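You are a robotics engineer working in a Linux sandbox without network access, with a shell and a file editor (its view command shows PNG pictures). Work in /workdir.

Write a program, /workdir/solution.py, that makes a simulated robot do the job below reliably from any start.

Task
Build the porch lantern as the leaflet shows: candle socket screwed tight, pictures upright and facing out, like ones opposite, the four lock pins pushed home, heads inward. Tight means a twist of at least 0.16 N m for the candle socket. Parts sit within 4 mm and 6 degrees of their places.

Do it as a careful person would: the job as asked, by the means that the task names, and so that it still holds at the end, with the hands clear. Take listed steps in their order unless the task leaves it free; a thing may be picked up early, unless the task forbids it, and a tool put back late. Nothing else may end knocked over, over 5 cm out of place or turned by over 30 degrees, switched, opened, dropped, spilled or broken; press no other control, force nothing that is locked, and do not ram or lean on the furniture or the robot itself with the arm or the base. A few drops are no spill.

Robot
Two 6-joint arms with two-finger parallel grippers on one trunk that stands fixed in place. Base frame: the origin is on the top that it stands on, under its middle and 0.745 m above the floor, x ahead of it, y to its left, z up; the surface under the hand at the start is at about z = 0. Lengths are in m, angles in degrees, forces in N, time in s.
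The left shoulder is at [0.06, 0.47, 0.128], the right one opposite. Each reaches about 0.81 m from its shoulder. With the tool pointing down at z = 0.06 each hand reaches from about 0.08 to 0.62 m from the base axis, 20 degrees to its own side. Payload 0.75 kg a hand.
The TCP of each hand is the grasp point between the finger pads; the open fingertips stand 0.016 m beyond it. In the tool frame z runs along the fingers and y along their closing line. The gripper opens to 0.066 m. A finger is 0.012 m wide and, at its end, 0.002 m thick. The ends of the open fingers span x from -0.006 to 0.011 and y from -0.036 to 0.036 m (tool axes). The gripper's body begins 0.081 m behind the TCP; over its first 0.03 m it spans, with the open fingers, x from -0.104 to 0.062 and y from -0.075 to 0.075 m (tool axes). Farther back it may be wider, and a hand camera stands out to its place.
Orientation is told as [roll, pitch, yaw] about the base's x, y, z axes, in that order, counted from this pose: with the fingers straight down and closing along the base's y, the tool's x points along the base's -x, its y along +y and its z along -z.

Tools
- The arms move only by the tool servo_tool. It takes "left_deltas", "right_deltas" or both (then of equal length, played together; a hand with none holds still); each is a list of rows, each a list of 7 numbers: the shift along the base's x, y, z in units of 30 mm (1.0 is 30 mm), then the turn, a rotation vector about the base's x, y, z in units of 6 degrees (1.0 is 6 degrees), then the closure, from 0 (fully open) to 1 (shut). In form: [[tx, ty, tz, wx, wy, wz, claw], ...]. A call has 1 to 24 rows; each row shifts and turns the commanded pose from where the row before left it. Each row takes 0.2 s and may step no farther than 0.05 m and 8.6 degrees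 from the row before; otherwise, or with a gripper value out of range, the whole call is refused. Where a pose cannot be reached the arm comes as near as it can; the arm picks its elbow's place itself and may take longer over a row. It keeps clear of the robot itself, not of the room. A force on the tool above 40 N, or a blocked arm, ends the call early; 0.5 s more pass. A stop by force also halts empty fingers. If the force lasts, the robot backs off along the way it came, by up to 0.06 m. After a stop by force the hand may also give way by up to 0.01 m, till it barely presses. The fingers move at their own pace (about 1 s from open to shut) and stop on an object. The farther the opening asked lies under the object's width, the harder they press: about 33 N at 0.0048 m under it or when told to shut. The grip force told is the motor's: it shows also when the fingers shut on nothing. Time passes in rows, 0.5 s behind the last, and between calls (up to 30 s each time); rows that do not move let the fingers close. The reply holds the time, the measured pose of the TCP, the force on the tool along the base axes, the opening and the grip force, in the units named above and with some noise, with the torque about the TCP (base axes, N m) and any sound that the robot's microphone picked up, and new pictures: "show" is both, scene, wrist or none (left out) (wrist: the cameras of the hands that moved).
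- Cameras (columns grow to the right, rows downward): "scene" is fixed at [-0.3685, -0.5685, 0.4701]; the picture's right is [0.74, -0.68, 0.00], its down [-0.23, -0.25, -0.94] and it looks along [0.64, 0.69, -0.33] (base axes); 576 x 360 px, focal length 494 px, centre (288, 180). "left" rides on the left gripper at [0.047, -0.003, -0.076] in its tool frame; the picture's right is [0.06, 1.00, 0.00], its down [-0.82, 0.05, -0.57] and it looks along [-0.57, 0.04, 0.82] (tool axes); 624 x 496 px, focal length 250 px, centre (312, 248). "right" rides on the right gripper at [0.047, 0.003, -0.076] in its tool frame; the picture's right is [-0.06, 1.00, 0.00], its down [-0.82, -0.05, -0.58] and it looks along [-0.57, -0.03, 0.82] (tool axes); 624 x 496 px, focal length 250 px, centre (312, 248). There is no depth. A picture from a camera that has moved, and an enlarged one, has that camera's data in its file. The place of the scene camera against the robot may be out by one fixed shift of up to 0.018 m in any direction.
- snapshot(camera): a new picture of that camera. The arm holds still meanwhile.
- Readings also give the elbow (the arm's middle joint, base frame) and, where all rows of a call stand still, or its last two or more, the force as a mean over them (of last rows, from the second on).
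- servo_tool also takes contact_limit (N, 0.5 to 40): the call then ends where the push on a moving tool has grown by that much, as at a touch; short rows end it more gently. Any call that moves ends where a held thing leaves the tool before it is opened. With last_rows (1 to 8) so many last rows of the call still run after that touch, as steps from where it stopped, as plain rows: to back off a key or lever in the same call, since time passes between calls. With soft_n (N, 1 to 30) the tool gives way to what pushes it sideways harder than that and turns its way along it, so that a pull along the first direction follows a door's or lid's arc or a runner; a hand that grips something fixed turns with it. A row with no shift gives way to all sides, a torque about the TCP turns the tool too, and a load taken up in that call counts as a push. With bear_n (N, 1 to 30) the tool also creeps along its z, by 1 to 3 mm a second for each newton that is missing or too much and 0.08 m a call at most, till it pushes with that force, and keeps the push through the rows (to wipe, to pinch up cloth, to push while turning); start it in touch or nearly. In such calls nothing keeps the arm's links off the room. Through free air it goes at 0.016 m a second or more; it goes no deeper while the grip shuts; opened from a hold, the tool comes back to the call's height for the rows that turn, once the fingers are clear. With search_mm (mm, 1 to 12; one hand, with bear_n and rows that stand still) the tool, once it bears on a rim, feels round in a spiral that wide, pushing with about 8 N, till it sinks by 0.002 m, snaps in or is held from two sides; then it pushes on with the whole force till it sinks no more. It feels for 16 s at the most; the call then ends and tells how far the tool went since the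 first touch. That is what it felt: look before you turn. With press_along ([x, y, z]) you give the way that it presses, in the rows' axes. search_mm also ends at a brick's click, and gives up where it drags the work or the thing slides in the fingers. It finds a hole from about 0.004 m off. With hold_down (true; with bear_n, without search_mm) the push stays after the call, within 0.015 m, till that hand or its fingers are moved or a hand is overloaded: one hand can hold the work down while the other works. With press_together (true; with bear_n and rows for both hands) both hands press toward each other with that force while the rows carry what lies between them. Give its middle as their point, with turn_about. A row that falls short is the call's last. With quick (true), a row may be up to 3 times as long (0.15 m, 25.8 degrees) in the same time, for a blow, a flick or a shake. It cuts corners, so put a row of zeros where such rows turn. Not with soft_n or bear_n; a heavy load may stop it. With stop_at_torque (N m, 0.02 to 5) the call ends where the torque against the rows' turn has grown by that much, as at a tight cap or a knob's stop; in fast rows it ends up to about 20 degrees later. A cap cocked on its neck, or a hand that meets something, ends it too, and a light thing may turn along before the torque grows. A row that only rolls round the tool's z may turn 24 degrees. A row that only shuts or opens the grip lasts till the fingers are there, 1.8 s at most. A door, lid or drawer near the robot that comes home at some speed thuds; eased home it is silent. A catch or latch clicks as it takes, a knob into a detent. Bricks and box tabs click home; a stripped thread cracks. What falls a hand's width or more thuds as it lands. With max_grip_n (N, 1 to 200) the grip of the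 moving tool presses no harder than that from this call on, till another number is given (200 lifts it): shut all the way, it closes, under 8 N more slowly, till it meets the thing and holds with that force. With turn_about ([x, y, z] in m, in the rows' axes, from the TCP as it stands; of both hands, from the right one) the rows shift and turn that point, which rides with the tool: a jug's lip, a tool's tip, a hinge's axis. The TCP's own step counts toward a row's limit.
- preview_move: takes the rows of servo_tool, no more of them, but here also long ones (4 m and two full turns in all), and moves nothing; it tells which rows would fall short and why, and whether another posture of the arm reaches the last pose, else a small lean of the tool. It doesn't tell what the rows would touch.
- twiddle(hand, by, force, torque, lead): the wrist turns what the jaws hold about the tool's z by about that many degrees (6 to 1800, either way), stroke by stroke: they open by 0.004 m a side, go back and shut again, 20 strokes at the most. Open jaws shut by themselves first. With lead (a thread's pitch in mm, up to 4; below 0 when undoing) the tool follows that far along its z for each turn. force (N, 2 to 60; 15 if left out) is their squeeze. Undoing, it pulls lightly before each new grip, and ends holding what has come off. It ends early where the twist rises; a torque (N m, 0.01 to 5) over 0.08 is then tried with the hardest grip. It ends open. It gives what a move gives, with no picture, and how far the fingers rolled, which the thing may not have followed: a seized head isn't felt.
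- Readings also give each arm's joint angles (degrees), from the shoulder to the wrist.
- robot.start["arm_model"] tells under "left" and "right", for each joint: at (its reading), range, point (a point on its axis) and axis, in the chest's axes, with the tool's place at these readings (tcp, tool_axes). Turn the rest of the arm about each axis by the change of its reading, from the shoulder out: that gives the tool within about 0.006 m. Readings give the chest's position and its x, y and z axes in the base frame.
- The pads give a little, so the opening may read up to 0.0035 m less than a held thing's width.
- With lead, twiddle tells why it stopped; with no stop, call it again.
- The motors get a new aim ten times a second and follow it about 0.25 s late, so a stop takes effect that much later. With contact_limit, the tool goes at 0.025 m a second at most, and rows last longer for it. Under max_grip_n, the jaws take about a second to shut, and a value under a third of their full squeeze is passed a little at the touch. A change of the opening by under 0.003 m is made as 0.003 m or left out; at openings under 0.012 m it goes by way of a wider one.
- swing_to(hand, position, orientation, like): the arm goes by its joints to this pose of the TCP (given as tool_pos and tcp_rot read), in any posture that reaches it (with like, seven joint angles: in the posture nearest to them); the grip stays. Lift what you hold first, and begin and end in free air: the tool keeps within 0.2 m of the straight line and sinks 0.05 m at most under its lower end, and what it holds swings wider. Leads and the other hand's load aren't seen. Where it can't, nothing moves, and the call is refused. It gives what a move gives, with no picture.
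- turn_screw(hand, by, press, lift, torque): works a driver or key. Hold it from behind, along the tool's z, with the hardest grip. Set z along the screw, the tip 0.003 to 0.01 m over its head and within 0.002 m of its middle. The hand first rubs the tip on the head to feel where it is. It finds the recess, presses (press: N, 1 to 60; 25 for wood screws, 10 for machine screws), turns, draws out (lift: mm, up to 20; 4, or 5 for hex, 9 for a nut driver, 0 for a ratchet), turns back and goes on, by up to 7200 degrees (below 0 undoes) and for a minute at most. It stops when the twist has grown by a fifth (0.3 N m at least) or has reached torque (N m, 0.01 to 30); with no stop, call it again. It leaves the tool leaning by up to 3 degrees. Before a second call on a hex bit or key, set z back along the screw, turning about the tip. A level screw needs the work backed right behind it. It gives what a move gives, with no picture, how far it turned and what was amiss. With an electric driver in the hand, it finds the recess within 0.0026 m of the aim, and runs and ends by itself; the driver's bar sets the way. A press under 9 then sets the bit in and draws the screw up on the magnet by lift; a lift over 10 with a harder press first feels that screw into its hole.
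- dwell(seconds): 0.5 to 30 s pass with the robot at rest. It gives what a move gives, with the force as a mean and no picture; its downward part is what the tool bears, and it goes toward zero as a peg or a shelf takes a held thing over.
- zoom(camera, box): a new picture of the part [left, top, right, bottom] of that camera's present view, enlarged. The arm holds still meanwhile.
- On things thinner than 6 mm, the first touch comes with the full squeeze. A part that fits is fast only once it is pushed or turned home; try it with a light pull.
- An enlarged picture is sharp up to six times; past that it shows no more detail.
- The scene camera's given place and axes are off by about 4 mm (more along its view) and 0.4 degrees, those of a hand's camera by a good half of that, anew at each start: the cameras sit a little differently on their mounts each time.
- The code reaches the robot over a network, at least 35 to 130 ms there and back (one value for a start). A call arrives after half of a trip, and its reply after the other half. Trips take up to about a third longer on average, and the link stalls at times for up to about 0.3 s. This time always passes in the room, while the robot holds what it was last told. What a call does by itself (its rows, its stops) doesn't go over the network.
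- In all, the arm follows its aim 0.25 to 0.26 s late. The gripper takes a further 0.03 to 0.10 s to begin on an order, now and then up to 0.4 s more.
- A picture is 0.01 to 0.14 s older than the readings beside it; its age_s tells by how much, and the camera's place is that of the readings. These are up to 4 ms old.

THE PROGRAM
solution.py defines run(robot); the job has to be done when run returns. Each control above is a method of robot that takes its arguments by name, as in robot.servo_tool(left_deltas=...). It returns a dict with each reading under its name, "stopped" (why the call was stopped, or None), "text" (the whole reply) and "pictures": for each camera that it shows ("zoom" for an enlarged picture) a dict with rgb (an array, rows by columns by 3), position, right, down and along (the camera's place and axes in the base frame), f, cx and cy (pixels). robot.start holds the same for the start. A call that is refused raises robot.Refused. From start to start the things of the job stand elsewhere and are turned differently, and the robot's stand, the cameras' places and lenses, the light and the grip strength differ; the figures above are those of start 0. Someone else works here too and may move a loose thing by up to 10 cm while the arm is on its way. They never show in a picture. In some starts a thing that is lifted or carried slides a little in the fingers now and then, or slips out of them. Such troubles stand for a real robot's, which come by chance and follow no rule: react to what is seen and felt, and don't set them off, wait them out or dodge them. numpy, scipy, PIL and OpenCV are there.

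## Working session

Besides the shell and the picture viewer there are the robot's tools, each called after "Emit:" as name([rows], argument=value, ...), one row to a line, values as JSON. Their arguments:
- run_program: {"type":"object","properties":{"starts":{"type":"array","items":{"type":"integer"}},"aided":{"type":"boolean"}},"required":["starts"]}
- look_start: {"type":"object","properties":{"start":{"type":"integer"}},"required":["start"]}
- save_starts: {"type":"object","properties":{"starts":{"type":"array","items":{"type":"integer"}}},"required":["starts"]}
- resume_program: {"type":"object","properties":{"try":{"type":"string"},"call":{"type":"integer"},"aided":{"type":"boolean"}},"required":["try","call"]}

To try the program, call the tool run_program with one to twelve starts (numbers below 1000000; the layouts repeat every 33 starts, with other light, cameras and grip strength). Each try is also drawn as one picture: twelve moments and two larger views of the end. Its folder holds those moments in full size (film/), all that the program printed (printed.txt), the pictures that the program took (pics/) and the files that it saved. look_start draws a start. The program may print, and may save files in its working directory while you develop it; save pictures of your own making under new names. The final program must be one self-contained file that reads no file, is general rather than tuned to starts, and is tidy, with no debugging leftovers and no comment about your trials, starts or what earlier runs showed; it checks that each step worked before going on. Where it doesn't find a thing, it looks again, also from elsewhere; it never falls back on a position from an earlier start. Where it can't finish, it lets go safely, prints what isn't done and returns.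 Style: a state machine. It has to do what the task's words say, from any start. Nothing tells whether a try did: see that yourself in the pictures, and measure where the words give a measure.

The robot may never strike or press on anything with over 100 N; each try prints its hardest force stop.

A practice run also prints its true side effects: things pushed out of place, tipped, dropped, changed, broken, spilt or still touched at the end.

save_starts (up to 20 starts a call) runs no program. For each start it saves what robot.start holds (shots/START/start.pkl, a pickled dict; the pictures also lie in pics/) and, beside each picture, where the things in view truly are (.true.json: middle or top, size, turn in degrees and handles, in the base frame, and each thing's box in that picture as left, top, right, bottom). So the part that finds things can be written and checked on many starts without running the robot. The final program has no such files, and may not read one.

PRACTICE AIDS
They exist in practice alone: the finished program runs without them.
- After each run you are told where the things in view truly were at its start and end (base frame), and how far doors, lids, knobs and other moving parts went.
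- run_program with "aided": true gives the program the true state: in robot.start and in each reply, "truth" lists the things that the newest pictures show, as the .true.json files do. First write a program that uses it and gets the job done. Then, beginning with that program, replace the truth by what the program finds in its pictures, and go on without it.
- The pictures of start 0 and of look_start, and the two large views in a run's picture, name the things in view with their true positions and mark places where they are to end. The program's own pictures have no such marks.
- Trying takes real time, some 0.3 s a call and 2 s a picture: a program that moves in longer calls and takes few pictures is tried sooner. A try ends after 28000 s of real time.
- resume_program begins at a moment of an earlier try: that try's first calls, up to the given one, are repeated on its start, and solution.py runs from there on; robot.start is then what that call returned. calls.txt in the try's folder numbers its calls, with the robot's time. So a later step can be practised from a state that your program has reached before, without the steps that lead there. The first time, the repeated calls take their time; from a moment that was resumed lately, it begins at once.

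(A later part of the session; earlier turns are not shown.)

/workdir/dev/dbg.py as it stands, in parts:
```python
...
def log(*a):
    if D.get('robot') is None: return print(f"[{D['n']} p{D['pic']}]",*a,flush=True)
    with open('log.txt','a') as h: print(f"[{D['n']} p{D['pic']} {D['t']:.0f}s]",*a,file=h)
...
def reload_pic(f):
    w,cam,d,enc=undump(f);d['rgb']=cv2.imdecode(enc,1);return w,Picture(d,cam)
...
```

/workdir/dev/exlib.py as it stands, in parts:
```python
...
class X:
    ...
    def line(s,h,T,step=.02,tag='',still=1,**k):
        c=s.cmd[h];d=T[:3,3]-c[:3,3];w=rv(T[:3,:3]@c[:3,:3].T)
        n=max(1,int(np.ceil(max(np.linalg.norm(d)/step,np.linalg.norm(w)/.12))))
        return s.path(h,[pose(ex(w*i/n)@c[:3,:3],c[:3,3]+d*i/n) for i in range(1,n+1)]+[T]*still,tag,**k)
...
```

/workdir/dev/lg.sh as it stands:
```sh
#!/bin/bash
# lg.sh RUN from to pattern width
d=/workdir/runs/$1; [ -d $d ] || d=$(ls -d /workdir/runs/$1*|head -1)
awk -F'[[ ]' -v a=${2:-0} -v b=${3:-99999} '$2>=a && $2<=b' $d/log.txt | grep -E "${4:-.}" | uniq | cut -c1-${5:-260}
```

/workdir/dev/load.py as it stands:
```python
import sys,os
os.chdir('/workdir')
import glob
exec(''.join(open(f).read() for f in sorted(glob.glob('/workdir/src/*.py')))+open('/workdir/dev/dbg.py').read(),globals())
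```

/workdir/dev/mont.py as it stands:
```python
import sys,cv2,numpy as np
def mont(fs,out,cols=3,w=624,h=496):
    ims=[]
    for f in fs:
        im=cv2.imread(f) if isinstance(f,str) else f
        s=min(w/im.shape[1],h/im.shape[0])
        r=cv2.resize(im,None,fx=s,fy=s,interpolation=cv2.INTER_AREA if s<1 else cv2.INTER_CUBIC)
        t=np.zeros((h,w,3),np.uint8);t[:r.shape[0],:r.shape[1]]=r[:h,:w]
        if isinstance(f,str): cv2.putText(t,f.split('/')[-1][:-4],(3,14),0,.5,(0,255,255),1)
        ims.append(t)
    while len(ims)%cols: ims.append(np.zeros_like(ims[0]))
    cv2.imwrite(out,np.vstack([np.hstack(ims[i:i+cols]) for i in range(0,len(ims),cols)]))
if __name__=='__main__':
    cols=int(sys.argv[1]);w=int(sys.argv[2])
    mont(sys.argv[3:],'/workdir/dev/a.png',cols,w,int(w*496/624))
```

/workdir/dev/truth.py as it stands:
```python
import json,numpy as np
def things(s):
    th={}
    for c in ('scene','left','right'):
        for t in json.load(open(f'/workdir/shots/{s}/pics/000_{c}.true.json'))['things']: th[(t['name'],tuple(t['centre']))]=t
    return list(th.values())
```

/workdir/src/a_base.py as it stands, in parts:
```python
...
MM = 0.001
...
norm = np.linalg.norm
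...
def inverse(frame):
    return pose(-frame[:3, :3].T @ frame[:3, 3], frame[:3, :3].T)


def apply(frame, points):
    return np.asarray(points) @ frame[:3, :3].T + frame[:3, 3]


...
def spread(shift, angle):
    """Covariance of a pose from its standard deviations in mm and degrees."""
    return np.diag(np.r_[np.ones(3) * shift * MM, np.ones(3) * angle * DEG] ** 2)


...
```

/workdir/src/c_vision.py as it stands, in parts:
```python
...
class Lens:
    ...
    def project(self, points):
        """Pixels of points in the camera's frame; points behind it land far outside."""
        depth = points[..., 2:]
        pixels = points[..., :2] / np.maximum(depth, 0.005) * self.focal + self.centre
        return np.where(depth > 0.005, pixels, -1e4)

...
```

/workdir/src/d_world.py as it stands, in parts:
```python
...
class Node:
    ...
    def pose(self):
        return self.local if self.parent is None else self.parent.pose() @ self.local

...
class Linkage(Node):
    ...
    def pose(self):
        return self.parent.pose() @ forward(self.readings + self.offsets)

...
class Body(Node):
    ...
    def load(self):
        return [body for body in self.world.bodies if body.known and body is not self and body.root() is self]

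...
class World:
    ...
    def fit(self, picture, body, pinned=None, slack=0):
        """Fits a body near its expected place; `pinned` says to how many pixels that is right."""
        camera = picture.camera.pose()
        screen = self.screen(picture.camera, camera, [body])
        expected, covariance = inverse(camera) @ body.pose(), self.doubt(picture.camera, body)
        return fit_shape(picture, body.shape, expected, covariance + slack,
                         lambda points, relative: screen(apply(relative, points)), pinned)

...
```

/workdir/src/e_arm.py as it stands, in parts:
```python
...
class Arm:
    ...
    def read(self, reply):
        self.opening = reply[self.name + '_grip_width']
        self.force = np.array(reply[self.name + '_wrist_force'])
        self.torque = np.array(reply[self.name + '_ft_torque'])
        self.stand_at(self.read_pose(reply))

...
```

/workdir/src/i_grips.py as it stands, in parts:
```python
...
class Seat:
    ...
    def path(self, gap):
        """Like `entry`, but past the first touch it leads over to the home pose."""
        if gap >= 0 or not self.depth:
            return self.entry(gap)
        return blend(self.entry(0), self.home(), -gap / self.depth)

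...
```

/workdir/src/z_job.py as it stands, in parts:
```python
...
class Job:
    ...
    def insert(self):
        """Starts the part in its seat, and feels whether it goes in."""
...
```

View /workdir/dev/a.png

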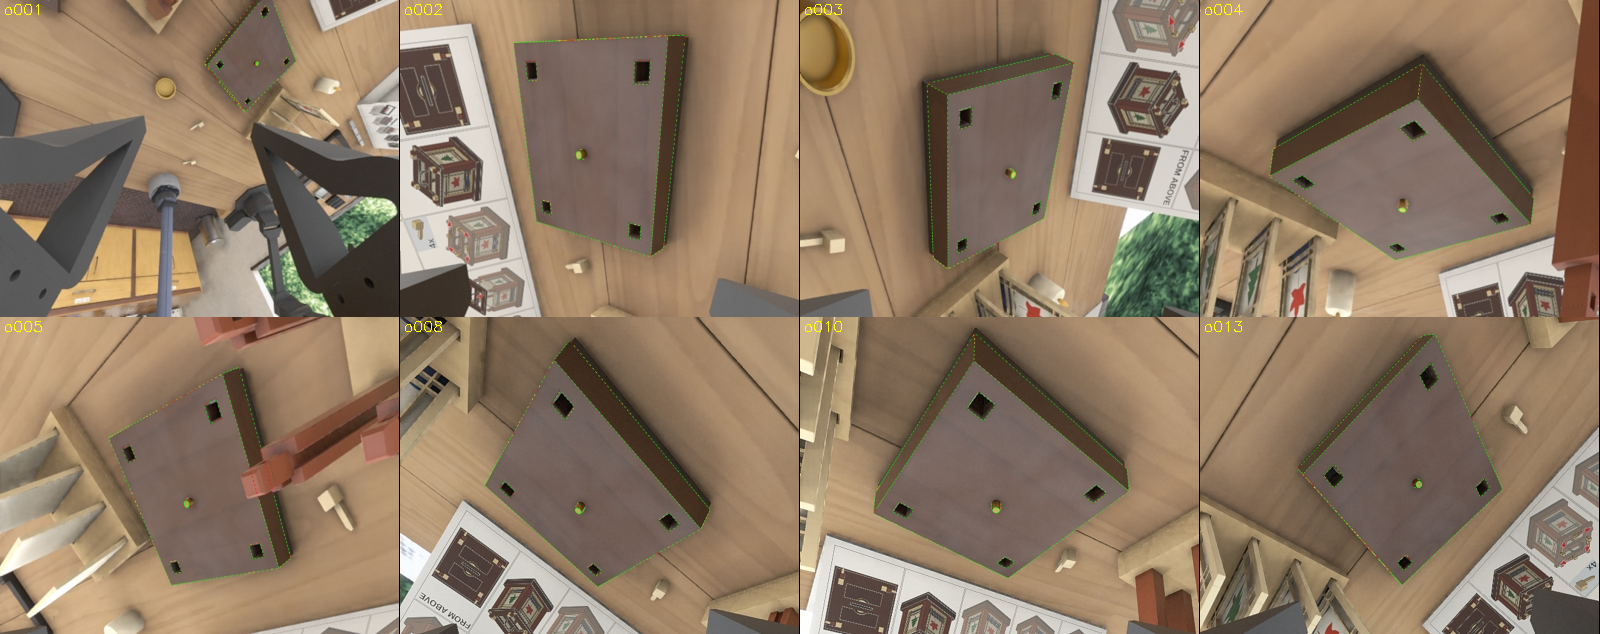

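```bash
cd /workdir; dev/lg.sh 035_start2 60 170 "fit panel|panel" 230 | sed -E 's/(base|frame|socket|candle|post[0-9]|pin[0-9]|postholder) [^|]*\|?//g' | head -40; echo; dev/lg.sh 035_start16 0 9999 "FAILED|base \[" 620 | head -20;  python - <<'E'
import sys;sys.path.insert(0,'dev')
from truth import things
for t in things(16): print(t['name'],[round(c*1e3) for c in t['centre']],round(t['yaw']),end='; ')
E
```

```text
[64 p15 143s] right fit panel0 127 0.96 s2.7 6.3
[67 p18 143s] right fit panel1 108 0.36 s1.9 BAD 6.0
[68 p19 143s] right fit panel1 124 0.34 s2.9 BAD 7.0
[78 p27 155s] o027 right z1.0 panel0 45 0.72 s0.8 1.2|panel0 45 0.75 s1.4 1.8|
[79 p28 155s] right fit panel1 120 0.38 s1.1 BAD 1.5
[81 p30 155s] right fit panel1 111 0.29 s2.3 BAD 3.3
[94 p36 180s] left fit panel1 117 0.13 s0.6 BAD 0.3
[95 p37 180s] left fit panel1 101 0.10 s0.1 BAD 0.2
[96 p38 180s] left fit panel1 87 0.16 s0.3 BAD 1.3
[97 p39 180s] left fit panel1 123 0.11 s0.5 BAD 0.3
[104 p42 196s] left fit panel1 123 0.06 s0.3 BAD 0.6
[105 p43 196s] left fit panel1 99 0.09 s0.8 BAD 1.6
[109 p45 203s] left fit panel1 112 0.13 s0.5 BAD 0.7
[110 p46 203s] left fit panel1 114 0.12 s0.2 BAD 0.2
[111 p47 203s] left fit panel1 68 0.12 s0.7 BAD 3.6
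[112 p48 203s] left fit panel1 116 0.05 s1.5 BAD 5.9
[137 p53 266s] o053 right z1.0 panel0 22 0.64 s2.1 1.6|panel0 22 0.88 s
[138 p54 266s] right fit panel1 115 0.95 s2.5 4.8
[139 p55 266s] right fit panel2 28 0.44 s1.5 BAD 2.0
[141 p57 266s] right fit panel2 50 0.16 s0.9 BAD 2.2
[144 p58 276s] o058 right z1.0 panel0 120 
[145 p59 276s] right fit panel2 121 0.42 s0.8 BAD 0.4
[146 p60 276s] right fit panel2 26 0.38 s3.6 BAD 15.4
[147 p61 276s] right fit panel2 60 0.62 s1.6 3.6
[153 p62 295s] o062 left z1.0 panel2 76 0.32 s3.2 BAD 3.1|panel2 77 0.31 s2.2 BAD 3.5
[154 p63 295s] left fit panel3 111 0.20 s0.8 BAD 0.7
[155 p64 295s] left fit panel3 114 0.03 s1.1 BAD 2.8
[169 p67 332s] o067 right z1.0 panel0 62 0.69 s1.3 0.4|panel0 62 
[170 p68 332s] right fit panel3 145 0.98 s1.7 2.9
[170 p68 332s] 

[91 p31 181s] base [377  -8  21] 60; frame [396 397  22] 130; socket [135 -24  14] 0; candle [ 179 -129   37] 3; postholder [445 206  16] 77; panelholder [ 433 -225   13] -113; leaflet [626 112 132] -0; post0 [469 167 106] 79; post1 [484 230 105] 74; post2 [421 246 106] 76; post3 [406 182 106] 78; panel0 [ 375 -201   77] -113; panel1 [ 409 -215   77] -113; panel2 [ 450 -232   77] -113; panel3 [ 497 -252   77] -113; pin0 [223 121   8] 141; pin1 [214 -44   8] 144; pin2 [212 254   8] 10; pin3 [138 355   8] 149
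[309 p48 483s] SEATED socket [-0.   0.1  0.5 -0.1  0.1 -0. ] dd 0.38 fast True base [337.4  31.1] 60.2
[360 p56 561s] SEATED candle [-0.2 -0.1  1.  -0.1 -0.   0.5] dd 0.41 fast True base [337.3  30.8] 60.3
[449 p71 694s] SEATED post1 [-0.2 -0.1  0.1  0.2  0.1 -0.2] dd 0.37 fast True base [337.3  31.5] 60.3
[508 p79 768s] SEATED post2 [-0.   0.  -0.3  0.  -0.1  0.1] dd 0.48 fast True base [337.5  31.3] 60.4
[562 p87 840s] SEATED post3 [ 0.  -0.1  0.  -0.1 -0.1  0.1] dd 0.61 fast True base [337.4  31.3] 60.6
[620 p95 913s] SEATED post0 [ 0.  -0.   0.4 -0.1 -0.1  0.1] dd 0.59 fast True base [337.3  31.2] 60.5
[665 p108 1046s] FAILED seek the panel holder was not found again
[680 p111 1145s] FAILED seek the panel holder was not found again
[696 p114 1237s] FAILED seek the panel holder was not found again
[712 p117 1341s] FAILED seek the panel holder was not found again
[728 p120 1455s] FAILED seek the panel holder was not found again
[742 p123 1555s] FAILED seek the panel holder was not found again
[758 p126 1662s] FAILED seek the panel holder was not found again
[774 p129 1772s] FAILED seek the panel holder was not found again
[776 p129 1802s] base [337  31  21] 60; frame [393 399  22] 131; socket [337  31  49] 60; candle [337  32  86] 1; postholder [442 208  16] 77; panelholder [ 444 -227   13] -113; leaflet [624 115 132] 0; post0 [315 113 109] -119; post1 [360 -51 109] 60; post2 [419  54 109] 150; post3 [256   9 109] -29; panel0 [ 381 -201   77] -113; panel1 [ 415 -215   77] -113; panel2 [ 461 -234   78] -113; panel3 [ 508 -254   78] -113; pin0 [221 122   8] 141; pin1 [212 -42   8] 144; pin2 [209 255   8] 10; pin3 [136 356   8] 149
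lantern base [378, -9, 21] -29; battery candle [181, -129, 37] 108; grooved post [422, 245, 105] -103; grooved post [485, 230, 105] -13; lock pin [213, 254, 8] -170; grooved post [407, 182, 105] -103; lock pin [224, 121, 8] -39; grooved post [470, 167, 105] -13; lock pin [215, -43, 8] -36; maple panel [378, -200, 78] -113; pine panel [412, -214, 78] -113; maple panel [500, -251, 78] -113; pine panel [452, -231, 78] -113; lantern frame [397, 397, 22] 130; candle socket [136, -25, 15] -144; post holder [446, 206, 16] -103; 
```

```bash
cd /workdir; dev/lg.sh 035_start16 0 700 "panel" 900 | grep -v "base \[" | sed -E 's/(base|frame|socket|candle|post[0-9]|pin[0-9]|postholder) [0-9][^|]*\|?//g' | cut -c1-250 | head -60; cd runs/035_start16; python ../../dev/mont.py 3 530 ../035_start2/o061.jpg ../035_start2/o068.jpg o029.jpg o096.jpg o106.jpg o107.jpg
```

```text
[61 p15 131s] right fit panel0 127 0.96 s0.7 1.6
[62 p16 131s] right fit panel1 129 0.94 s1.1 3.0
[63 p17 131s] right fit panel2 109 0.94 s1.2 5.1
[74 p26 143s] o026 right z1.0 panel0 27 0.72 s2.7 2.8|panel0 27 0.80 s0.9 3.0
[78 p27 152s] o027 right z1.0 panel0 62 0.75 s3.3 2.9|panel1 37 0.83 s2.8 3.5|panel2 37 0.83 s2.2 1.4|
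[79 p28 152s] right fit panel3 122 0.95 s1.4 4.4
[97 p32 197s] o032 left z1.3 panelholder 23 0.60 s0.8 5.1|panelholder 24 0.57 s0.4 1.5|
[101 p33 200s] o033 left z1.1 panelholder 16 0.28 s1.0 BAD 0.4|panelholder 13 0.70 s0.8 4.9|
[168 p41 272s] o041 scene z6.0 panelholder 84 0.53 s2.5 2.6|panelholder 65 0.70 s1.7 7.1|panel0 11 0.17 s1.2 BAD 1.3|
[169 p42 272s] o042 scene z6.0 panelholder 18 0.75 s0.5 0.1|panelholder 15 0.80 s0.9 4.5|
[366 p57 575s] o057 left z2.6 panelholder 117 0.50 s1.9 1.0|panelholder 149 0.60 s2.8 13.4|panel0 29 0.26 s2.9 BAD 5.4|panel1 20 0.19 s1.8 BAD 3.2|panel2 15 0.19 s1.9 BAD 2.8|
[378 p60 601s] right fit panelholder 787 0.27 s4.1 BAD 79.6
[378 p60 601s] right fit panelholder 776 0.23 s3.9 BAD 73.0
[378 p60 601s] right fit panelholder 764 0.10 s0.9 BAD 0.9
[378 p60 601s] right fit panelholder 770 0.36 s4.5 BAD 88.7
[378 p60 601s] right fit panelholder 746 0.43 s3.8 BAD 63.1
[378 p60 601s] right fit panelholder 755 0.42 s6.0 BAD 36.1
[378 p60 601s] right fit panelholder 745 0.78 s3.1 59.1
[378 p60 601s] right fit panelholder 732 0.52 s4.9 96.1
[378 p60 601s] right fit panelholder 782 0.29 s3.9 BAD 75.6
[378 p60 601s] right fit panelholder 744 0.78 s2.9 56.2
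[378 p60 601s] right fit panelholder 743 0.78 s1.1 12.8
[378 p60 601s] right fit panelholder 743 0.78 s2.5 46.5
[378 p60 601s] right fit panelholder 738 0.41 s6.6 BAD 94.4
[378 p60 601s] right fit panelholder 693 0.05 s1.2 BAD 0.6
[378 p60 601s] right fit panelholder 748 0.40 s4.6 BAD 87.3
[378 p60 601s] right fit panelholder 657 0.18 s1.0 BAD 0.9
[378 p60 601s] right fit panelholder 754 0.36 s4.5 BAD 85.2
[378 p60 601s] right fit panelholder 656 0.28 s2.1 BAD 31.1
[378 p60 601s] right fit panelholder 576 0.16 s1.6 BAD 3.0
[378 p60 601s] right fit panelholder 644 0.14 s3.6 BAD 46.0
[378 p60 601s] right fit panelholder 615 0.15 s1.7 BAD 32.8
[385 p61 619s] o061 left z1.8 panelholder 32 0.81 s0.5 0.4|panel1 33 0.60 s0.3 0.2|panel2 34 0.57 s0.4 0.4|
[389 p62 623s] o062 left z1.4 panelholder 15 0.82 s0.2 0.0|panel1 18 0.72 s1.2 0.6|panel2 72 0.60 s0.9 0.3|panel3 28 0.69 s0.3 0.6|
[401 p63 635s] o063 left z1.3 panel2 28 0.59 s0.7 0.4|
[413 p64 646s] o064 left z1.3 panel2 21 0.67 s1.0 0.6|
[418 p65 664s] o065 left z1.3 panelholder 143 0.67 s2.3 1.4|panelholder 142 0.68 s1.3 1.6|panel0 101 0.85 s0.8 0.5|panel1 39 0.86 s0.5 0.3|panel2 20 0.84 s0.2 0.1
[419 p66 664s] o066 left z3.0 panelholder 150 0.72 s1.2 0.2|panelholder 150 0.78 s0.3 0.2|panel0 104 0.90 s0.8 0.1|panel1 58 0.93 s1.0 0.2
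[420 p67 664s] o067 scene z6.0 panelholder 35 0.56 s1.9 1.0|panelholder 35 0.59 s0.4 1.3|panel0 101 0.90 s1.4 0.6|panel1 38 0.97 s0.7 0.3
[421 p68 664s] o068 scene z6.0 panelholder 35 0.58 s0.7 0.1|panelholder 35 0.61 s0.3 0.6|panel0 17 0.82 s0.0 0.0
[424 p69 670s] o069 right z2.5 panel0 98 0.65 s1.2 0.4|
[426 p70 672s] o070 left z1.3 panelholder 146 0.68 s1.7 0.3|panelholder 146 0.69 s1.0 0.4|panel0 98 0.87 s0.8 0.1|panel1 36 0.88 s0.4 0.1|panel2 17 0.79 s0.6 0.2
[449 p71 694s] o071 left z1.4 panelholder 162 0.65 s1.8 0.7|panelholder 162 0.66 s1.4 0.7|panel0 94 0.87 s0.3 0.0|panel1 32 0.93 s0.4 0.1|panel2 13 0.80 s0.1 0.0
[483 p76 745s] o076 left z1.5 panelholder 31 0.67 s0.7 0.3|panelholder 42 0.75 s0.6 1.1|panel0 23 0.89 s0.3 0.1|
[484 p77 745s] o077 scene z6.0 panelholder 70 0.87 s0.4 0.1|panel1 34 0.85 s0.6 0.1|panel2 18 0.97 s0.5 0.1|
[488 p78 749s] o078 left z1.5 panelholder 28 0.65 s0.5 0.1|panelholder 36 0.73 s0.5 0.9|panel0 17 0.85 s0.2 0.0|
[508 p79 768s] o079 left z1.6 panelholder 21 0.70 s0.6 0.3|panelholder 22 0.73 s0.5 1.2|
[620 p95 913s] == study_panels real 1419 cpu 102
[626 p96 926s] o096 right z1.6 panelholder 117 0.66 s1.9 1.0|panelholder 57 0.86 s0.3 1.3|panel0 112 0.91 s1.3 0.5|panel1 116 0.65 s1.9 0.6|panel1 117 0.64 s1.0 0.7|panel2 107 0.82 s2.8 0.9|panel3 238 0.91 s2.3 1.1|
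[629 p97 932s] o097 right z2.0 panelholder 122 0.89 s1.7 1.2|panel0 76 0.89 s1.9 0.7|panel1 288 0.89 s3.2 0.6|panel2 258 0.89 s2.1 0.4|panel3 126 0.93 s0.6 1.0
[632 p98 939s] o098 right z2.0 panelholder 180 0.68 s1.8 0.8|panelholder 179 0.71 s1.3 1.0|panel0 130 0.87 s1.9 0.4|panel1 190 0.82 s1.6 0.3|panel2 295 0.86 s0.5 0.1|panel3 189 0.91 s1.8 0.5
[635 p99 943s] o099 right z2.0 panelholder 111 0.74 s2.0 0.6|panelholder 109 0.78 s0.3 0.7|panel0 282 0.79 s1.1 0.2|panel1 281 0.91 s1.3 0.3|panel2 238 0.92 s1.1 0.3|panel3 167 0.95 s0.7 0.2
[638 p100 946s] o100 right z1.9 panelholder 105 0.70 s1.6 0.4|panelholder 105 0.72 s0.3 0.7|panel0 285 0.77 s0.8 0.0|panel1 280 0.91 s0.5 0.1|panel2 237 0.93 s0.3 0.1|panel3 143 0.92 s0.8 0.1
[641 p101 951s] o101 right z2.0 panelholder 176 0.52 s2.0 0.9|panelholder 159 0.76 s1.1 2.0|panel0 160 0.83 s4.2 1.2|panel0 160 0.92 s0.8 1.4|panel1 205 0.66 s4.4 1.3|panel1 205 0.71 s1.8 1.4|panel2 143 0.55 s4.3 1.5|panel3 79 0.60 s3.3 0.8
[644 p102 958s] o102 right z2.4 panelholder 291 0.66 s2.0 1.0|panelholder 293 0.66 s0.5 1.1|panel0 320 0.92 s1.5 0.5|panel1 269 0.86 s2.0 0.3|panel2 208 0.92 s1.6 0.3|panel3 81 0.95 s0.5 0.1
[647 p103 963s] o103 right z2.1 panelholder 178 0.68 s0.9 0.5|panelholder 94 0.89 s2.3 11.2|panel1 248 0.30 s2.3 BAD 0.9|panel1 275 0.61 s2.1 9.9|panel0 271 0.97 s3.7 11.0|panel2 129 0.20 s2.1 BAD 0.6
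[650 p104 968s] o104 right z2.2 panelholder 254 0.37 s1.1 BAD 0.8|panelholder 282 0.46 s2.1 9.9|panel1 175 0.34 s1.3 BAD 0.3|panel1 178 0.52 s3.4 0.7|panel0 106 0.38 s0.4 BAD 0.2|panel2 262 0.28 s3.5 BAD 2.2|panel3 106 0.61 s6.6 BAD 5.0
[653 p105 972s] o105 right z2.2 panelholder 214 0.50 s2.1 1.6|panelholder 214 0.49 s0.8 1.7|panel1 275 0.40 s1.0 BAD 0.3|panel1 271 0.40 s1.2 BAD 1.0|panel0 304 0.48 s1.6 0.6|panel2 180 0.20 s3.5 BAD 1.0|panel3 85 0.00 s0.0 BAD 0.0
[658 p106 983s] right fit panelholder 921 0.20 s3.8 BAD 75.9
[658 p106 983s] right fit panelholder 932 0.13 s1.5 BAD 2.6
```

View /workdir/dev/a.png

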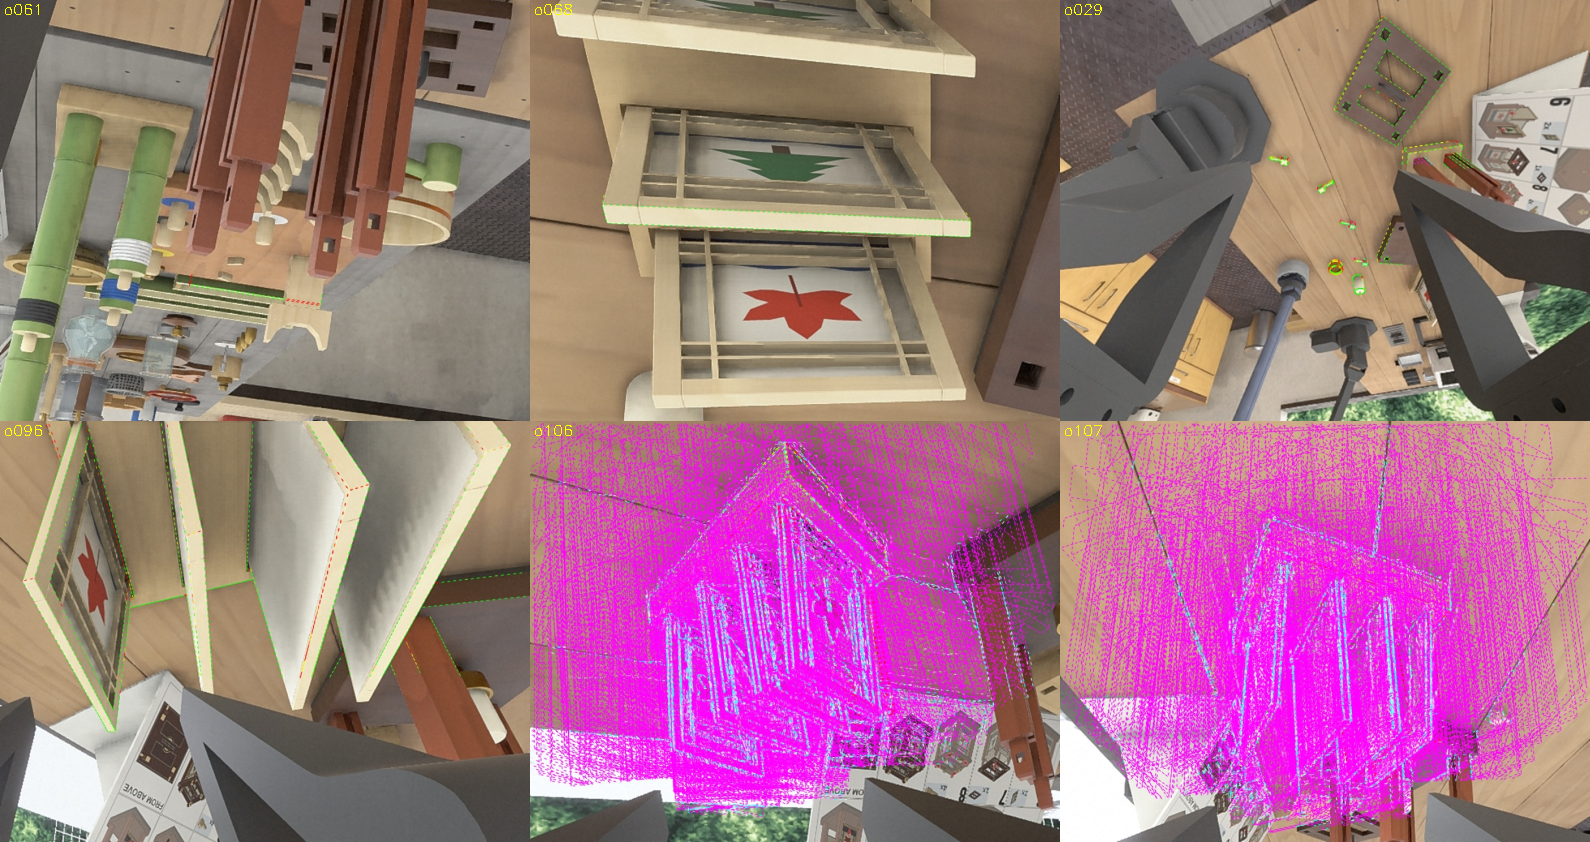

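```bash
cd /workdir; cat > dev/wide.py <<'E'
import re,glob,sys,collections
rows=[]
for f in sorted(glob.glob(f'/workdir/runs/{sys.argv[1]}*/log.txt')):
    st='';mv=''
    for l in open(f):
        p=l.split()
        if len(p)>4 and p[3]=='==': st=p[4]
        if len(p)>4 and p[3]=='MOVE': mv=p[4]
        if len(p)>6 and re.match(r'o\d+',p[3]):
            fits=[x.split() for x in ' '.join(p[6:]).split('|')]
            for a,b in zip(fits,fits[1:]):
                if a[0]==b[0]:
                    m=lambda x: float(x[2])-.008*float(x[3][1:])**2
                    acc='BAD' not in b and int(b[1])>25 and m(b)>max(m(a)+.1,.55)
                    rows.append((f.split('/')[-2][4:],p[3],p[4][0],st,re.sub(r'\d','',a[0]),a[0]==mv,acc,' '.join(a[1:]),' '.join(b[1:])))
c=collections.Counter((r[4],r[5],r[6]) for r in rows)
for k in sorted(c): print(k,c[k],end='; ')
print()
for name in sys.argv[2:]:
    for r in rows:
        if r[6] and r[4]==name.rstrip('*') and (r[5] or not name.endswith('*')): print(r[0][5:],*r[1:5],'|',r[7],'->',r[8])
E
python dev/wide.py 035 base 'panel*' 'post*' 'frame*' 'socket*' 'candle*' | cut -c1-1200
```

```text
('base', False, False) 199; ('base', False, True) 12; ('base', True, False) 12; ('candle', False, False) 29; ('candle', True, False) 30; ('candle', True, True) 2; ('frame', False, False) 55; ('frame', False, True) 1; ('panel', False, False) 122; ('panel', False, True) 35; ('panel', True, False) 87; ('panel', True, True) 53; ('panelholder', False, False) 497; ('panelholder', False, True) 82; ('pin', False, False) 572; ('pin', False, True) 1; ('pin', True, False) 153; ('pin', True, True) 28; ('post', False, False) 66; ('post', False, True) 6; ('post', True, False) 4; ('post', True, True) 2; ('postholder', False, False) 254; ('postholder', False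, True) 21; ('socket', False, False) 39; ('socket', False, True) 2; ('socket', True, False) 5; ('socket', True, True) 1; 
13 o042 r grasp base | 29 0.69 s0.7 0.2 -> 29 0.93 s0.2 1.0
14 o097 s align base | 63 0.63 s1.3 0.3 -> 63 0.75 s0.2 0.6
14 o309 l grasp base | 51 0.70 s0.4 0.1 -> 51 0.84 s0.2 0.3
16 o066 l align base | 59 0.62 s0.8 0.2 -> 58 0.97 s0.2 0.4
29 o135 l insert base | 42 0.69 s1.0 0.2 -> 42 0.94 s0.1 0.4
29 o171 l seek base | 51 0.41 s1.6 BAD 1.9 -> 52 0.65 s1.4 1.9
29 o172 l seek base | 38 0.29 s0.1 BAD 0.0 -> 38 0.83 s1.2 0.7
3 o131 l insert base | 60 0.63 s0.9 0.1 -> 54 0.76 s0.1 0.4
3 o232 s verify base | 53 0.68 s1.5 0.4 -> 50 0.79 s0.3 1.0
5 o103 s align base | 166 0.84 s4.1 1.5 -> 164 0.89 s0.5 1.1
5 o120 l insert base | 107 0.69 s0.7 0.1 -> 108 0.85 s0.6 0.7
7 o059 r grasp base | 36 0.24 s0.2 BAD 0.1 -> 36 0.95 s0.2 1.2
12 o139 s carry panel | 223 0.69 s5.4 2.3 -> 225 0.76 s0.9 2.7
12 o174 l align panel | 73 0.73 s2.0 0.7 -> 74 0.83 s0.8 1.0
12 o178 l align panel | 102 0.73 s0.6 0.1 -> 102 0.85 s0.2 0.3
12 o188 s carry panel | 232 0.70 s4.0 1.0 -> 228 0.77 s0.7 2.5
12 o197 r align panel | 115 0.67 s2.2 1.1 -> 158 0.80 s2.3 7.8
12 o200 r align panel | 161 0.23 s1.0 BAD 0.7 -> 241 0.92 s2.0 4.8
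12 o203 l insert panel | 197 0.56 s2.5 1.5 -> 199 0.62 s0.6 1.2
12 o214 s carry panel | 104 0.47 s4.5 BAD 1.9 -> 104 0.73 s0.5 1.2
13 o134 l align panel | 109 0.50 s1.2 0.2 -> 108 0.95 s0.2 0.7
13 o158 r align panel | 95 0.71 s1.1 0.2 -> 93 0.88 s0.4 1.6
13 o192 l align panel | 59 0.71 s2.5 1.0 -> 59 0.92 s0.6 2.1
14 o181 r carry panel | 132 0.69 s1.9 0.8 -> 134 0.89 s0.8 2.1
14 o191 r align panel | 250 0.64 s3.6 1.7 -> 250 0.76 s1.8 11.8
14 o194 r align panel | 63 0.59 s6.7 BAD 15.1 -> 65 0.90 s1.6 15.2
14 o207 s carry panel | 38 0.54 s1.4 1.5 -> 34 0.96 s1.2 3.3
14 o218 r align panel | 78 0.65 s0.5 0.1 -> 77 0.97 s0.7 2.8
18 o138 l approach panel | 212 0.71 s2.2 0.5 -> 218 0.84 s0.7 3.3
18 o188 r approach panel | 206 0.60 s3.7 1.4 -> 208 0.66 s2.0 7.0
18 o198 r insert panel | 179 0.74 s1.9 0.2 -> 176 0.87 s0.3 1.8
21 o125 s align panel | 97 0.71 s2.2 0.4 -> 95 0.82 s0.7 2.7
21 o127 l align panel | 246 0.88 s4.2 3.1 -> 246 0.92 s0.9 2.6
21 o162 r align panel | 115 0.64 s2.4 1.5 -> 115 0.75 s1.1 2.5
21 o164 r align panel | 137 0.71 s0.6 0.1 -> 137 0.85 s0.4 2.0
21 o196 r align panel | 111 0.75 s2.9 1.0 -> 74 0.88 s0.6 2.0
21 o202 l insert panel | 71 0.74 s2.1 0.8 -> 70 0.84 s0.7 0.9
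21 o210 r align panel | 84 0.72 s0.5 0.1 -> 77 1.00 s0.6 2.4
21 o212 r align panel | 93 0.83 s4.4 2.5 -> 95 0.97 s0.9 2.6
25 o128 l align panel | 65 0.75 s0.5 0.1 -> 63 0.97 s0.4 1.5
25 o135 r verify panel | 44 0.58 s0.3 8.4 -> 30 0.96 s0.3 8.2
25 o157 s carry panel | 337 0.67 s2.2 1.5 -> 337 0.88 s1.2 2.7
29 o128 r align panel | 152 0.74 s1.8 0.2 -> 152 0.95 s0.4 1.6
29 o133 l insert panel | 138 0.72 s1.1 0.3 -> 135 0.84 s0.8 4.2
29 o145 l approach panel | 207 0.68 s0.9 0.2 -> 209 0.91 s1.4 4.4
29 o149 s align panel | 137 0.70 s2.6 2.9 -> 135 0.85 s1.9 2.9
29 o152 r align panel | 96 0.72 s3.0 2.9 -> 94 0.96 s0.9 3.2
29 o158 l insert panel | 159 0.68 s1.2 0.1 -> 158 0.82 s0.4 1.4
3 o164 s carry panel | 211 0.34 s2.0 BAD 0.7 -> 207 0.86 s1.0 2.7
3 o188 s carry panel | 92 0.64 s5.4 15.8 -> 95 0.88 s1.2 5.1
3 o194 r approach panel | 204 0.73 s1.5 0.7 -> 206 0.85 s1.3 5.0
3 o214 s carry panel | 200 0.62 s4.7 4.3 -> 205 0.88 s1.1 2.4
3 o224 r align panel | 122 0.61 s0.8 0.1 -> 119 0.81 s0.9 4.0
3 o225 r align panel | 106 0.68 s0.6 1.7 -> 113 0.81 s1.2 5.7
3 o238 s carry panel | 193 0.73 s5.6 11.0 -> 197 0.83 s1.2 3.6
5 o184 l align panel | 210 0.69 s2.6 0.8 -> 212 0.79 s1.0 1.1
5 o233 r carry panel | 77 0.68 s0.5 0.1 -> 73 0.87 s0.8 3.2
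5 o234 s carry panel | 183 0.46 s4.0 BAD 1.4 -> 185 0.86 s1.3 4.8
5 o243 r align panel | 103 0.63 s2.6 0.9 -> 104 0.93 s0.6 1.7
7 o174 r align panel | 135 0.71 s0.8 0.1 -> 135 0.93 s0.6 2.7
7 o190 l align panel | 196 0.71 s0.4 0.1 -> 196 0.91 s0.1 0.5
7 o195 r align panel | 78 0.75 s0.6 0.1 -> 77 0.95 s0.1 0.5
7 o214 r align panel | 108 0.69 s1.1 0.2 -> 108 0.82 s0.5 2.1
7 o232 l align panel | 96 0.30 s2.1 BAD 0.6 -> 100 0.94 s1.1 3.7
7 o237 r insert panel | 99 0.74 s0.5 0.2 -> 100 0.90 s0.3 1.3
14 o080 l align post | 259 0.72 s2.3 0.4 -> 252 0.83 s0.9 3.3
14 o103 l grasp post | 232 0.57 s2.2 2.4 -> 198 0.74 s2.8 11.8
21 o054 l align socket | 329 0.91 s4.9 1.1 -> 329 0.94 s1.8 1.0
21 o073 r approach candle | 141 0.70 s3.4 3.8 -> 141 0.75 s1.2 4.3
7 o082 r align candle | 110 0.34 s2.9 BAD 1.8 -> 119 0.63 s3.1 12.2
```

```bash
cd /workdir; cat > /tmp/r.py <<'E'
exec(open('/workdir/dev/load.py').read())
import re
# find best front/back views of panels
c=[]
for f in sorted(glob.glob('runs/035_start*/log.txt')):
    for l in open(f):
        p=l.split()
        if len(p)>6 and re.match(r'o\d+',p[3]) and p[4]!='scene':
            for x in ' '.join(p[6:]).split('|'):
                x=x.split()
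                if re.match(r'panel\d',x[0]) and int(x[1])>330 and float(x[2])>.85: c.append((int(x[1]),f[:-8],p[3],int(x[0][-1]),x[2]))
c.sort(reverse=True);ims={1:[],-1:[]}
for n,d,o,i,s in c[:70]:
    w,p=reload_pic(f'{d}/w{o[1:]}.pkl');b=[x for x in w.bodies if x.name=='panel'][i]
    rel=inverse(p.camera.pose())@b.pose();eye=inverse(rel)[:3,3]-(0,0,.07);k=eye[1]/norm(eye);side=int(np.sign(k))
    if abs(k)<.62 or len(ims[side])>=(3 if side<0 else 2): continue
    f=w.fit(p,b,slack=spread(.5,.3))
    X,Z=np.meshgrid(np.arange(-60,60,1/3.5),np.arange(145,-5,-1/3.5))
    px=p.project(apply(f.relative,np.dstack([X,X*0+2.5*side,Z])*MM)).astype(np.float32)
    im=cv2.remap(p.rgb[:,:,::-1],px,None,cv2.INTER_CUBIC).copy();print(d,o,n,s,round(k,2),eye*1e3)
    for x in range(-60,60,10): cv2.line(im,(int((x+60)*3.5),0),(int((x+60)*3.5),8),(255,0,0))
    for z in range(0,145,10): cv2.line(im,(0,int((145-z)*3.5)),(8,int((145-z)*3.5)),(255,0,0))
    ims[side].append(im)
cv2.imwrite('dev/a.png',np.hstack(ims[-1]+ims[1]))
E
python /tmp/r.py
```

```text
Traceback (most recent call last):
  File "/tmp/r.py", line 24, in <module>
    cv2.imwrite('dev/a.png',np.hstack(ims[-1]+ims[1]))
                            ~~~~~~~~~^^^^^^^^^^^^^^^^
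ValueError: need at least one array to concatenate
```

View /workdir/dev/a.png

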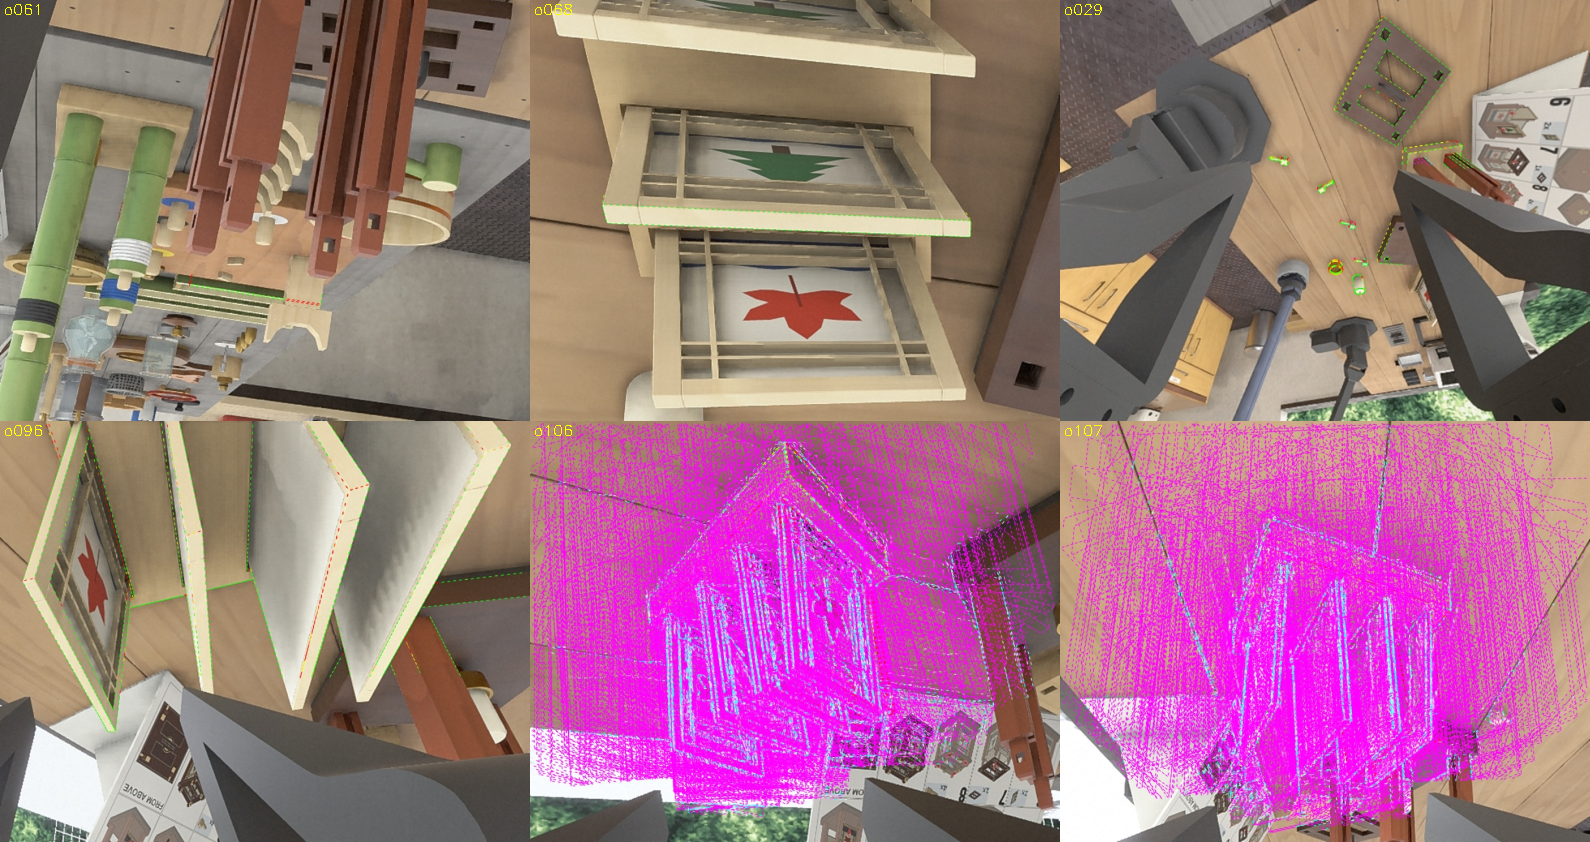

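```bash
cd /workdir; sed -i 's/int(x\[1\])>330 and float(x\[2\])>.85/int(x[1])>200 and float(x[2])>.8/; s/c\[:70\]/c[:600]/; s/if abs(k)<.62 or/if abs(k)<.7 or d in seen[side] or/; s/ims={1:\[\],-1:\[\]}/ims={1:[],-1:[]};seen={1:[],-1:[]}/; s/    ims\[side\].append(im)/    ims[side].append(im);seen[side].append(d)/' /tmp/r.py; python /tmp/r.py
```

```text
[0 p0] left fit panel3 246 0.91 s2.2 2.9
runs/035_start21 o127 246 0.92 -0.84 [ 157.84 -245.29   18.56]
[0 p0] left fit panel1 243 0.88 s1.2 3.5
runs/035_start7 o223 231 0.90 -0.77 [ -34.59 -238.67  192.42]
```

```bash
cd /workdir; sed -i 's/int(x\[1\])>200/int(x[1])>130/; s/c\[:600\]/c[:900]/; s/abs(k)<.7 /abs(k)<.62 /' /tmp/r.py; python /tmp/r.py | grep runs
```

```text
runs/035_start18 o127 294 0.86 -0.63 [-254.09 -215.6    71.78]
runs/035_start21 o127 246 0.92 -0.84 [ 157.84 -245.29   18.56]
runs/035_start7 o241 235 0.89 -0.64 [  73.74 -159.73  174.46]
```

View /workdir/dev/a.png

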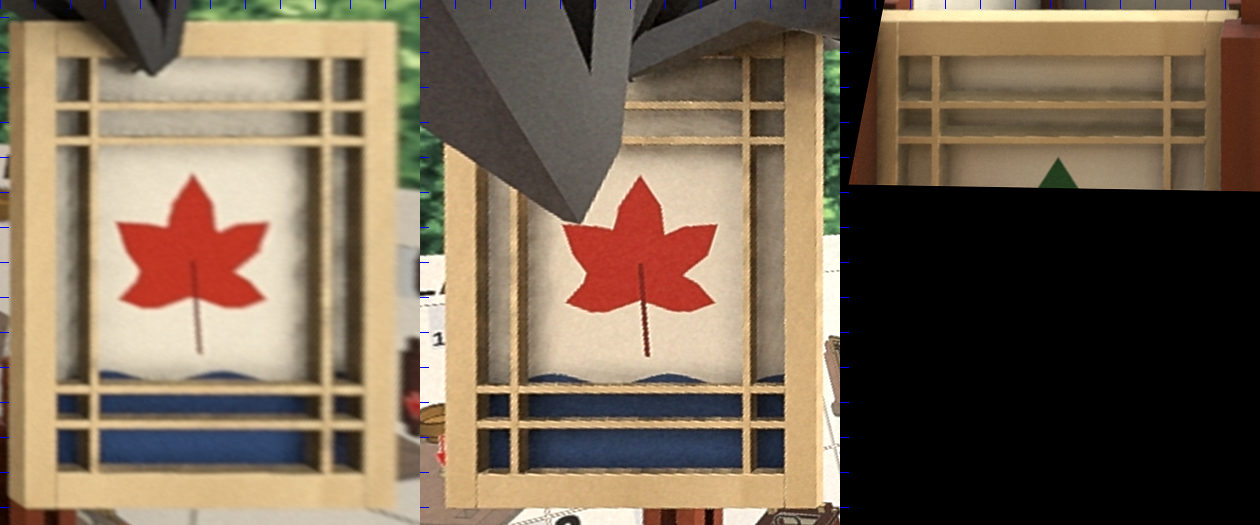

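```bash
cd /workdir; cat > dev/forces.py <<'E'
import re,glob,sys
import numpy as np
for f in sorted(glob.glob(f'/workdir/runs/{sys.argv[1]}*/log.txt')):
    st='';mv='';out=[];dbt=''
    for l in open(f):
        p=l.split()
        if len(p)<5: continue
        if p[3]=='==': st=p[4]
        if p[3]=='MOVE': mv=p[4];desc=p[7][4:]+'/'+p[-1][5:]
        if p[3]=='PLAN' and 'short' in l and 'THEN' not in l: desc=p[8][4:]+'/'+p[-2][5:]
        if not mv.startswith(sys.argv[2]): continue
        if p[3]=='doubt': dbt=p[4]
        if p[3]=='adv' and st in('insert','press'):
            a=np.array([[float(x) for x in t.split('|')] for t in p[8:] if t.count('|')==2]).reshape(-1,3)
            if not len(a): continue
            if st=='insert': out.append('%.0f:%.0f'%(a[min(3,len(a)-1),2],a[-1,2]))
            else: out.append('P '+' '.join('%.0f'%x for x in a[np.linspace(0,len(a)-1,min(7,len(a))).astype(int),2])+' l%.0f'%a[-1,1])
        if p[3] in('SEATED','FAILED') and out:
            print(f.split('/')[-2][9:],p[0][1:],mv[-1],desc,'d'+dbt,' '.join(out),'|',' '.join(l.replace('[ ','[').split()[4:9])[-28:] if p[3]=='FAILED' else 'z'+re.findall(r'\[([^\]]*)\]',l)[1].split()[2]);out=[]
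E
python dev/forces.py 035 panel
```

```text
12 945 0 24/8 d0.39 11:12 11:11 11:10 P 7 7 5 5 4 4 5 l-0 | z0.4
12 1108 3 64/56 d0.92 7:7 5:5 5:4 P 3 2 4 3 4 4 3 l1 | z0.2
12 1261 1 24/8 d10.36 8:9 19:15 13:12 P 13 19 25 29 28 26 2 l12 | z-30.5
12 1385 2 75/56 d0.49 1:5 5:5 5:5 P 5 4 4 5 5 4 5 l-1 | z0.4
13 772 3 32/24 d0.40 10:9 7:6 9:7 P 7 6 5 4 3 3 4 l0 | z0.4
13 913 0 -48/48 d5.75 10:7 8:8 7:4 P 5 5 2 4 4 4 4 l1 | z0.5
13 1013 1 32/24 d0.39 10:9 9:7 7:7 P 7 6 5 4 4 4 4 l-0 | z0.5
13 1116 2 56/48 d0.39 9:8 6:7 6:6 P 4 3 4 3 1 1 3 l1 | z1.8
14 1039 3 -40/32 d0.39 4:4 8:8 7:6 P 7 4 4 5 3 3 4 l-0 | z0.3
14 1172 0 60/56 d1.18 5:5 4:4 -0:3 P 4 5 5 4 4 4 4 l1 | z0.4
14 1312 1 60/56 d0.49 5:4 5:5 5:5 P 4 5 4 5 4 5 4 l1 | z0.7
14 1441 2 64/56 d0.51 9:9 7:7 6:6 P 4 5 4 4 3 4 5 l1 | z0.3
18 820 0 40/40 d0.41 7:7 6:5 6:5 P 5 4 4 3 3 3 5 l0 | z2.3
18 960 3 32/16 d0.57 9:8 8:8 7:7 P 5 5 5 4 2 3 4 l1 | z0.2
18 1072 1 48/40 d0.41 1:7 5:6 6:6 P 4 4 4 2 3 2 3 l-0 | z0.4
18 1233 2 60/56 d7.39 6:6 7:6 6:6 P 6 4 2 4 3 3 3 l-0 | z3.2
21 1310 3 64/56 d0.53 8:8 6:6 4:4 P 5 3 2 1 1 3 -1 l-1 | z-0.1
21 1398 0 -40/48 d0.39 11:11 9:9 9:7 P 7 7 6 5 4 4 3 l1 | z0.
21 1506 1 48/40 d0.45 3:6 6:6 4:5 P 5 4 5 4 5 5 4 l-1 | z0.4
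21 1662 2 32/24 d2.63 11:11 9:10 -9:5 | insert the panel did not
21 1750 2 32/24 d0.75 10:10 9:8 7:8 P 8 6 4 4 4 5 6 l0 | z2.1
25 756 3 40/32 d0.40 6:7 5:6 6:6 P 6 5 4 4 4 4 5 l0 | z1.4
25 856 0 45/56 d0.58 9:9 9:8 7:6 P 6 6 4 4 4 4 5 l1 | z0.1
25 954 1 40/32 d0.34 5:6 6:5 6:5 P 5 5 4 4 5 4 5 l-2 | z0.4
25 1079 2 8/0 d0.33 9:9 6:6 7:7 P 6 6 5 4 3 4 21 l5 | z1.7
29 907 3 -40/40 d9.29 9:9 9:8 -9:7 P 9 7 5 4 5 4 4 l1 | z0.3
29 1059 0 60/56 d7.80 6:5 5:5 4:8 P 8 11 10 11 16 20 21 l-1 | z0.
3 944 3 56/48 d0.40 7:7 6:5 5:5 P 4 4 3 3 2 3 4 l1 | z0.6
3 1113 0 56/48 d0.44 9:9 8:4 6:1 P 6 5 3 3 4 3 4 l-0 | z0.2
3 1247 1 32/24 d0.40 10:10 9:9 9:7 P -1 5 5 4 5 5 4 l1 | z0.4
3 1432 2 24/8 d0.39 5:11 9:9 10:7 P 8 8 5 5 4 4 4 l1 | z0.3
5 975 3 40/32 d0.42 9:9 7:7 7:5 P 5 5 3 3 4 3 5 l-0 | z0.5
5 1096 0 64/56 d0.47 5:5 4:5 5:4 P 2 3 3 4 4 4 3 l-1 | z-1.6
5 1193 1 40/32 d0.49 9:9 9:7 7:6 P 6 4 5 3 3 3 4 l1 | z2.2
5 1331 2 60/56 d0.40 7:6 5:5 4:3 P 4 5 4 5 4 4 5 l1 | z0.4
7 1098 3 48/32 d0.54 10:10 8:9 7:7 P 6 6 5 2 3 2 4 l0 | z0.3
7 1240 0 32/24 d0.40 8:8 8:7 7:6 P 7 5 4 3 3 3 4 l0 | z0.4
7 1351 1 40/32 d0.38 7:6 6:5 6:5 P 4 4 3 3 3 4 3 l1 | z0.4
7 1453 2 48/48 d7.32 11:11 9:9 5:8 P 7 5 4 4 3 3 4 l0 | z0.3
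```

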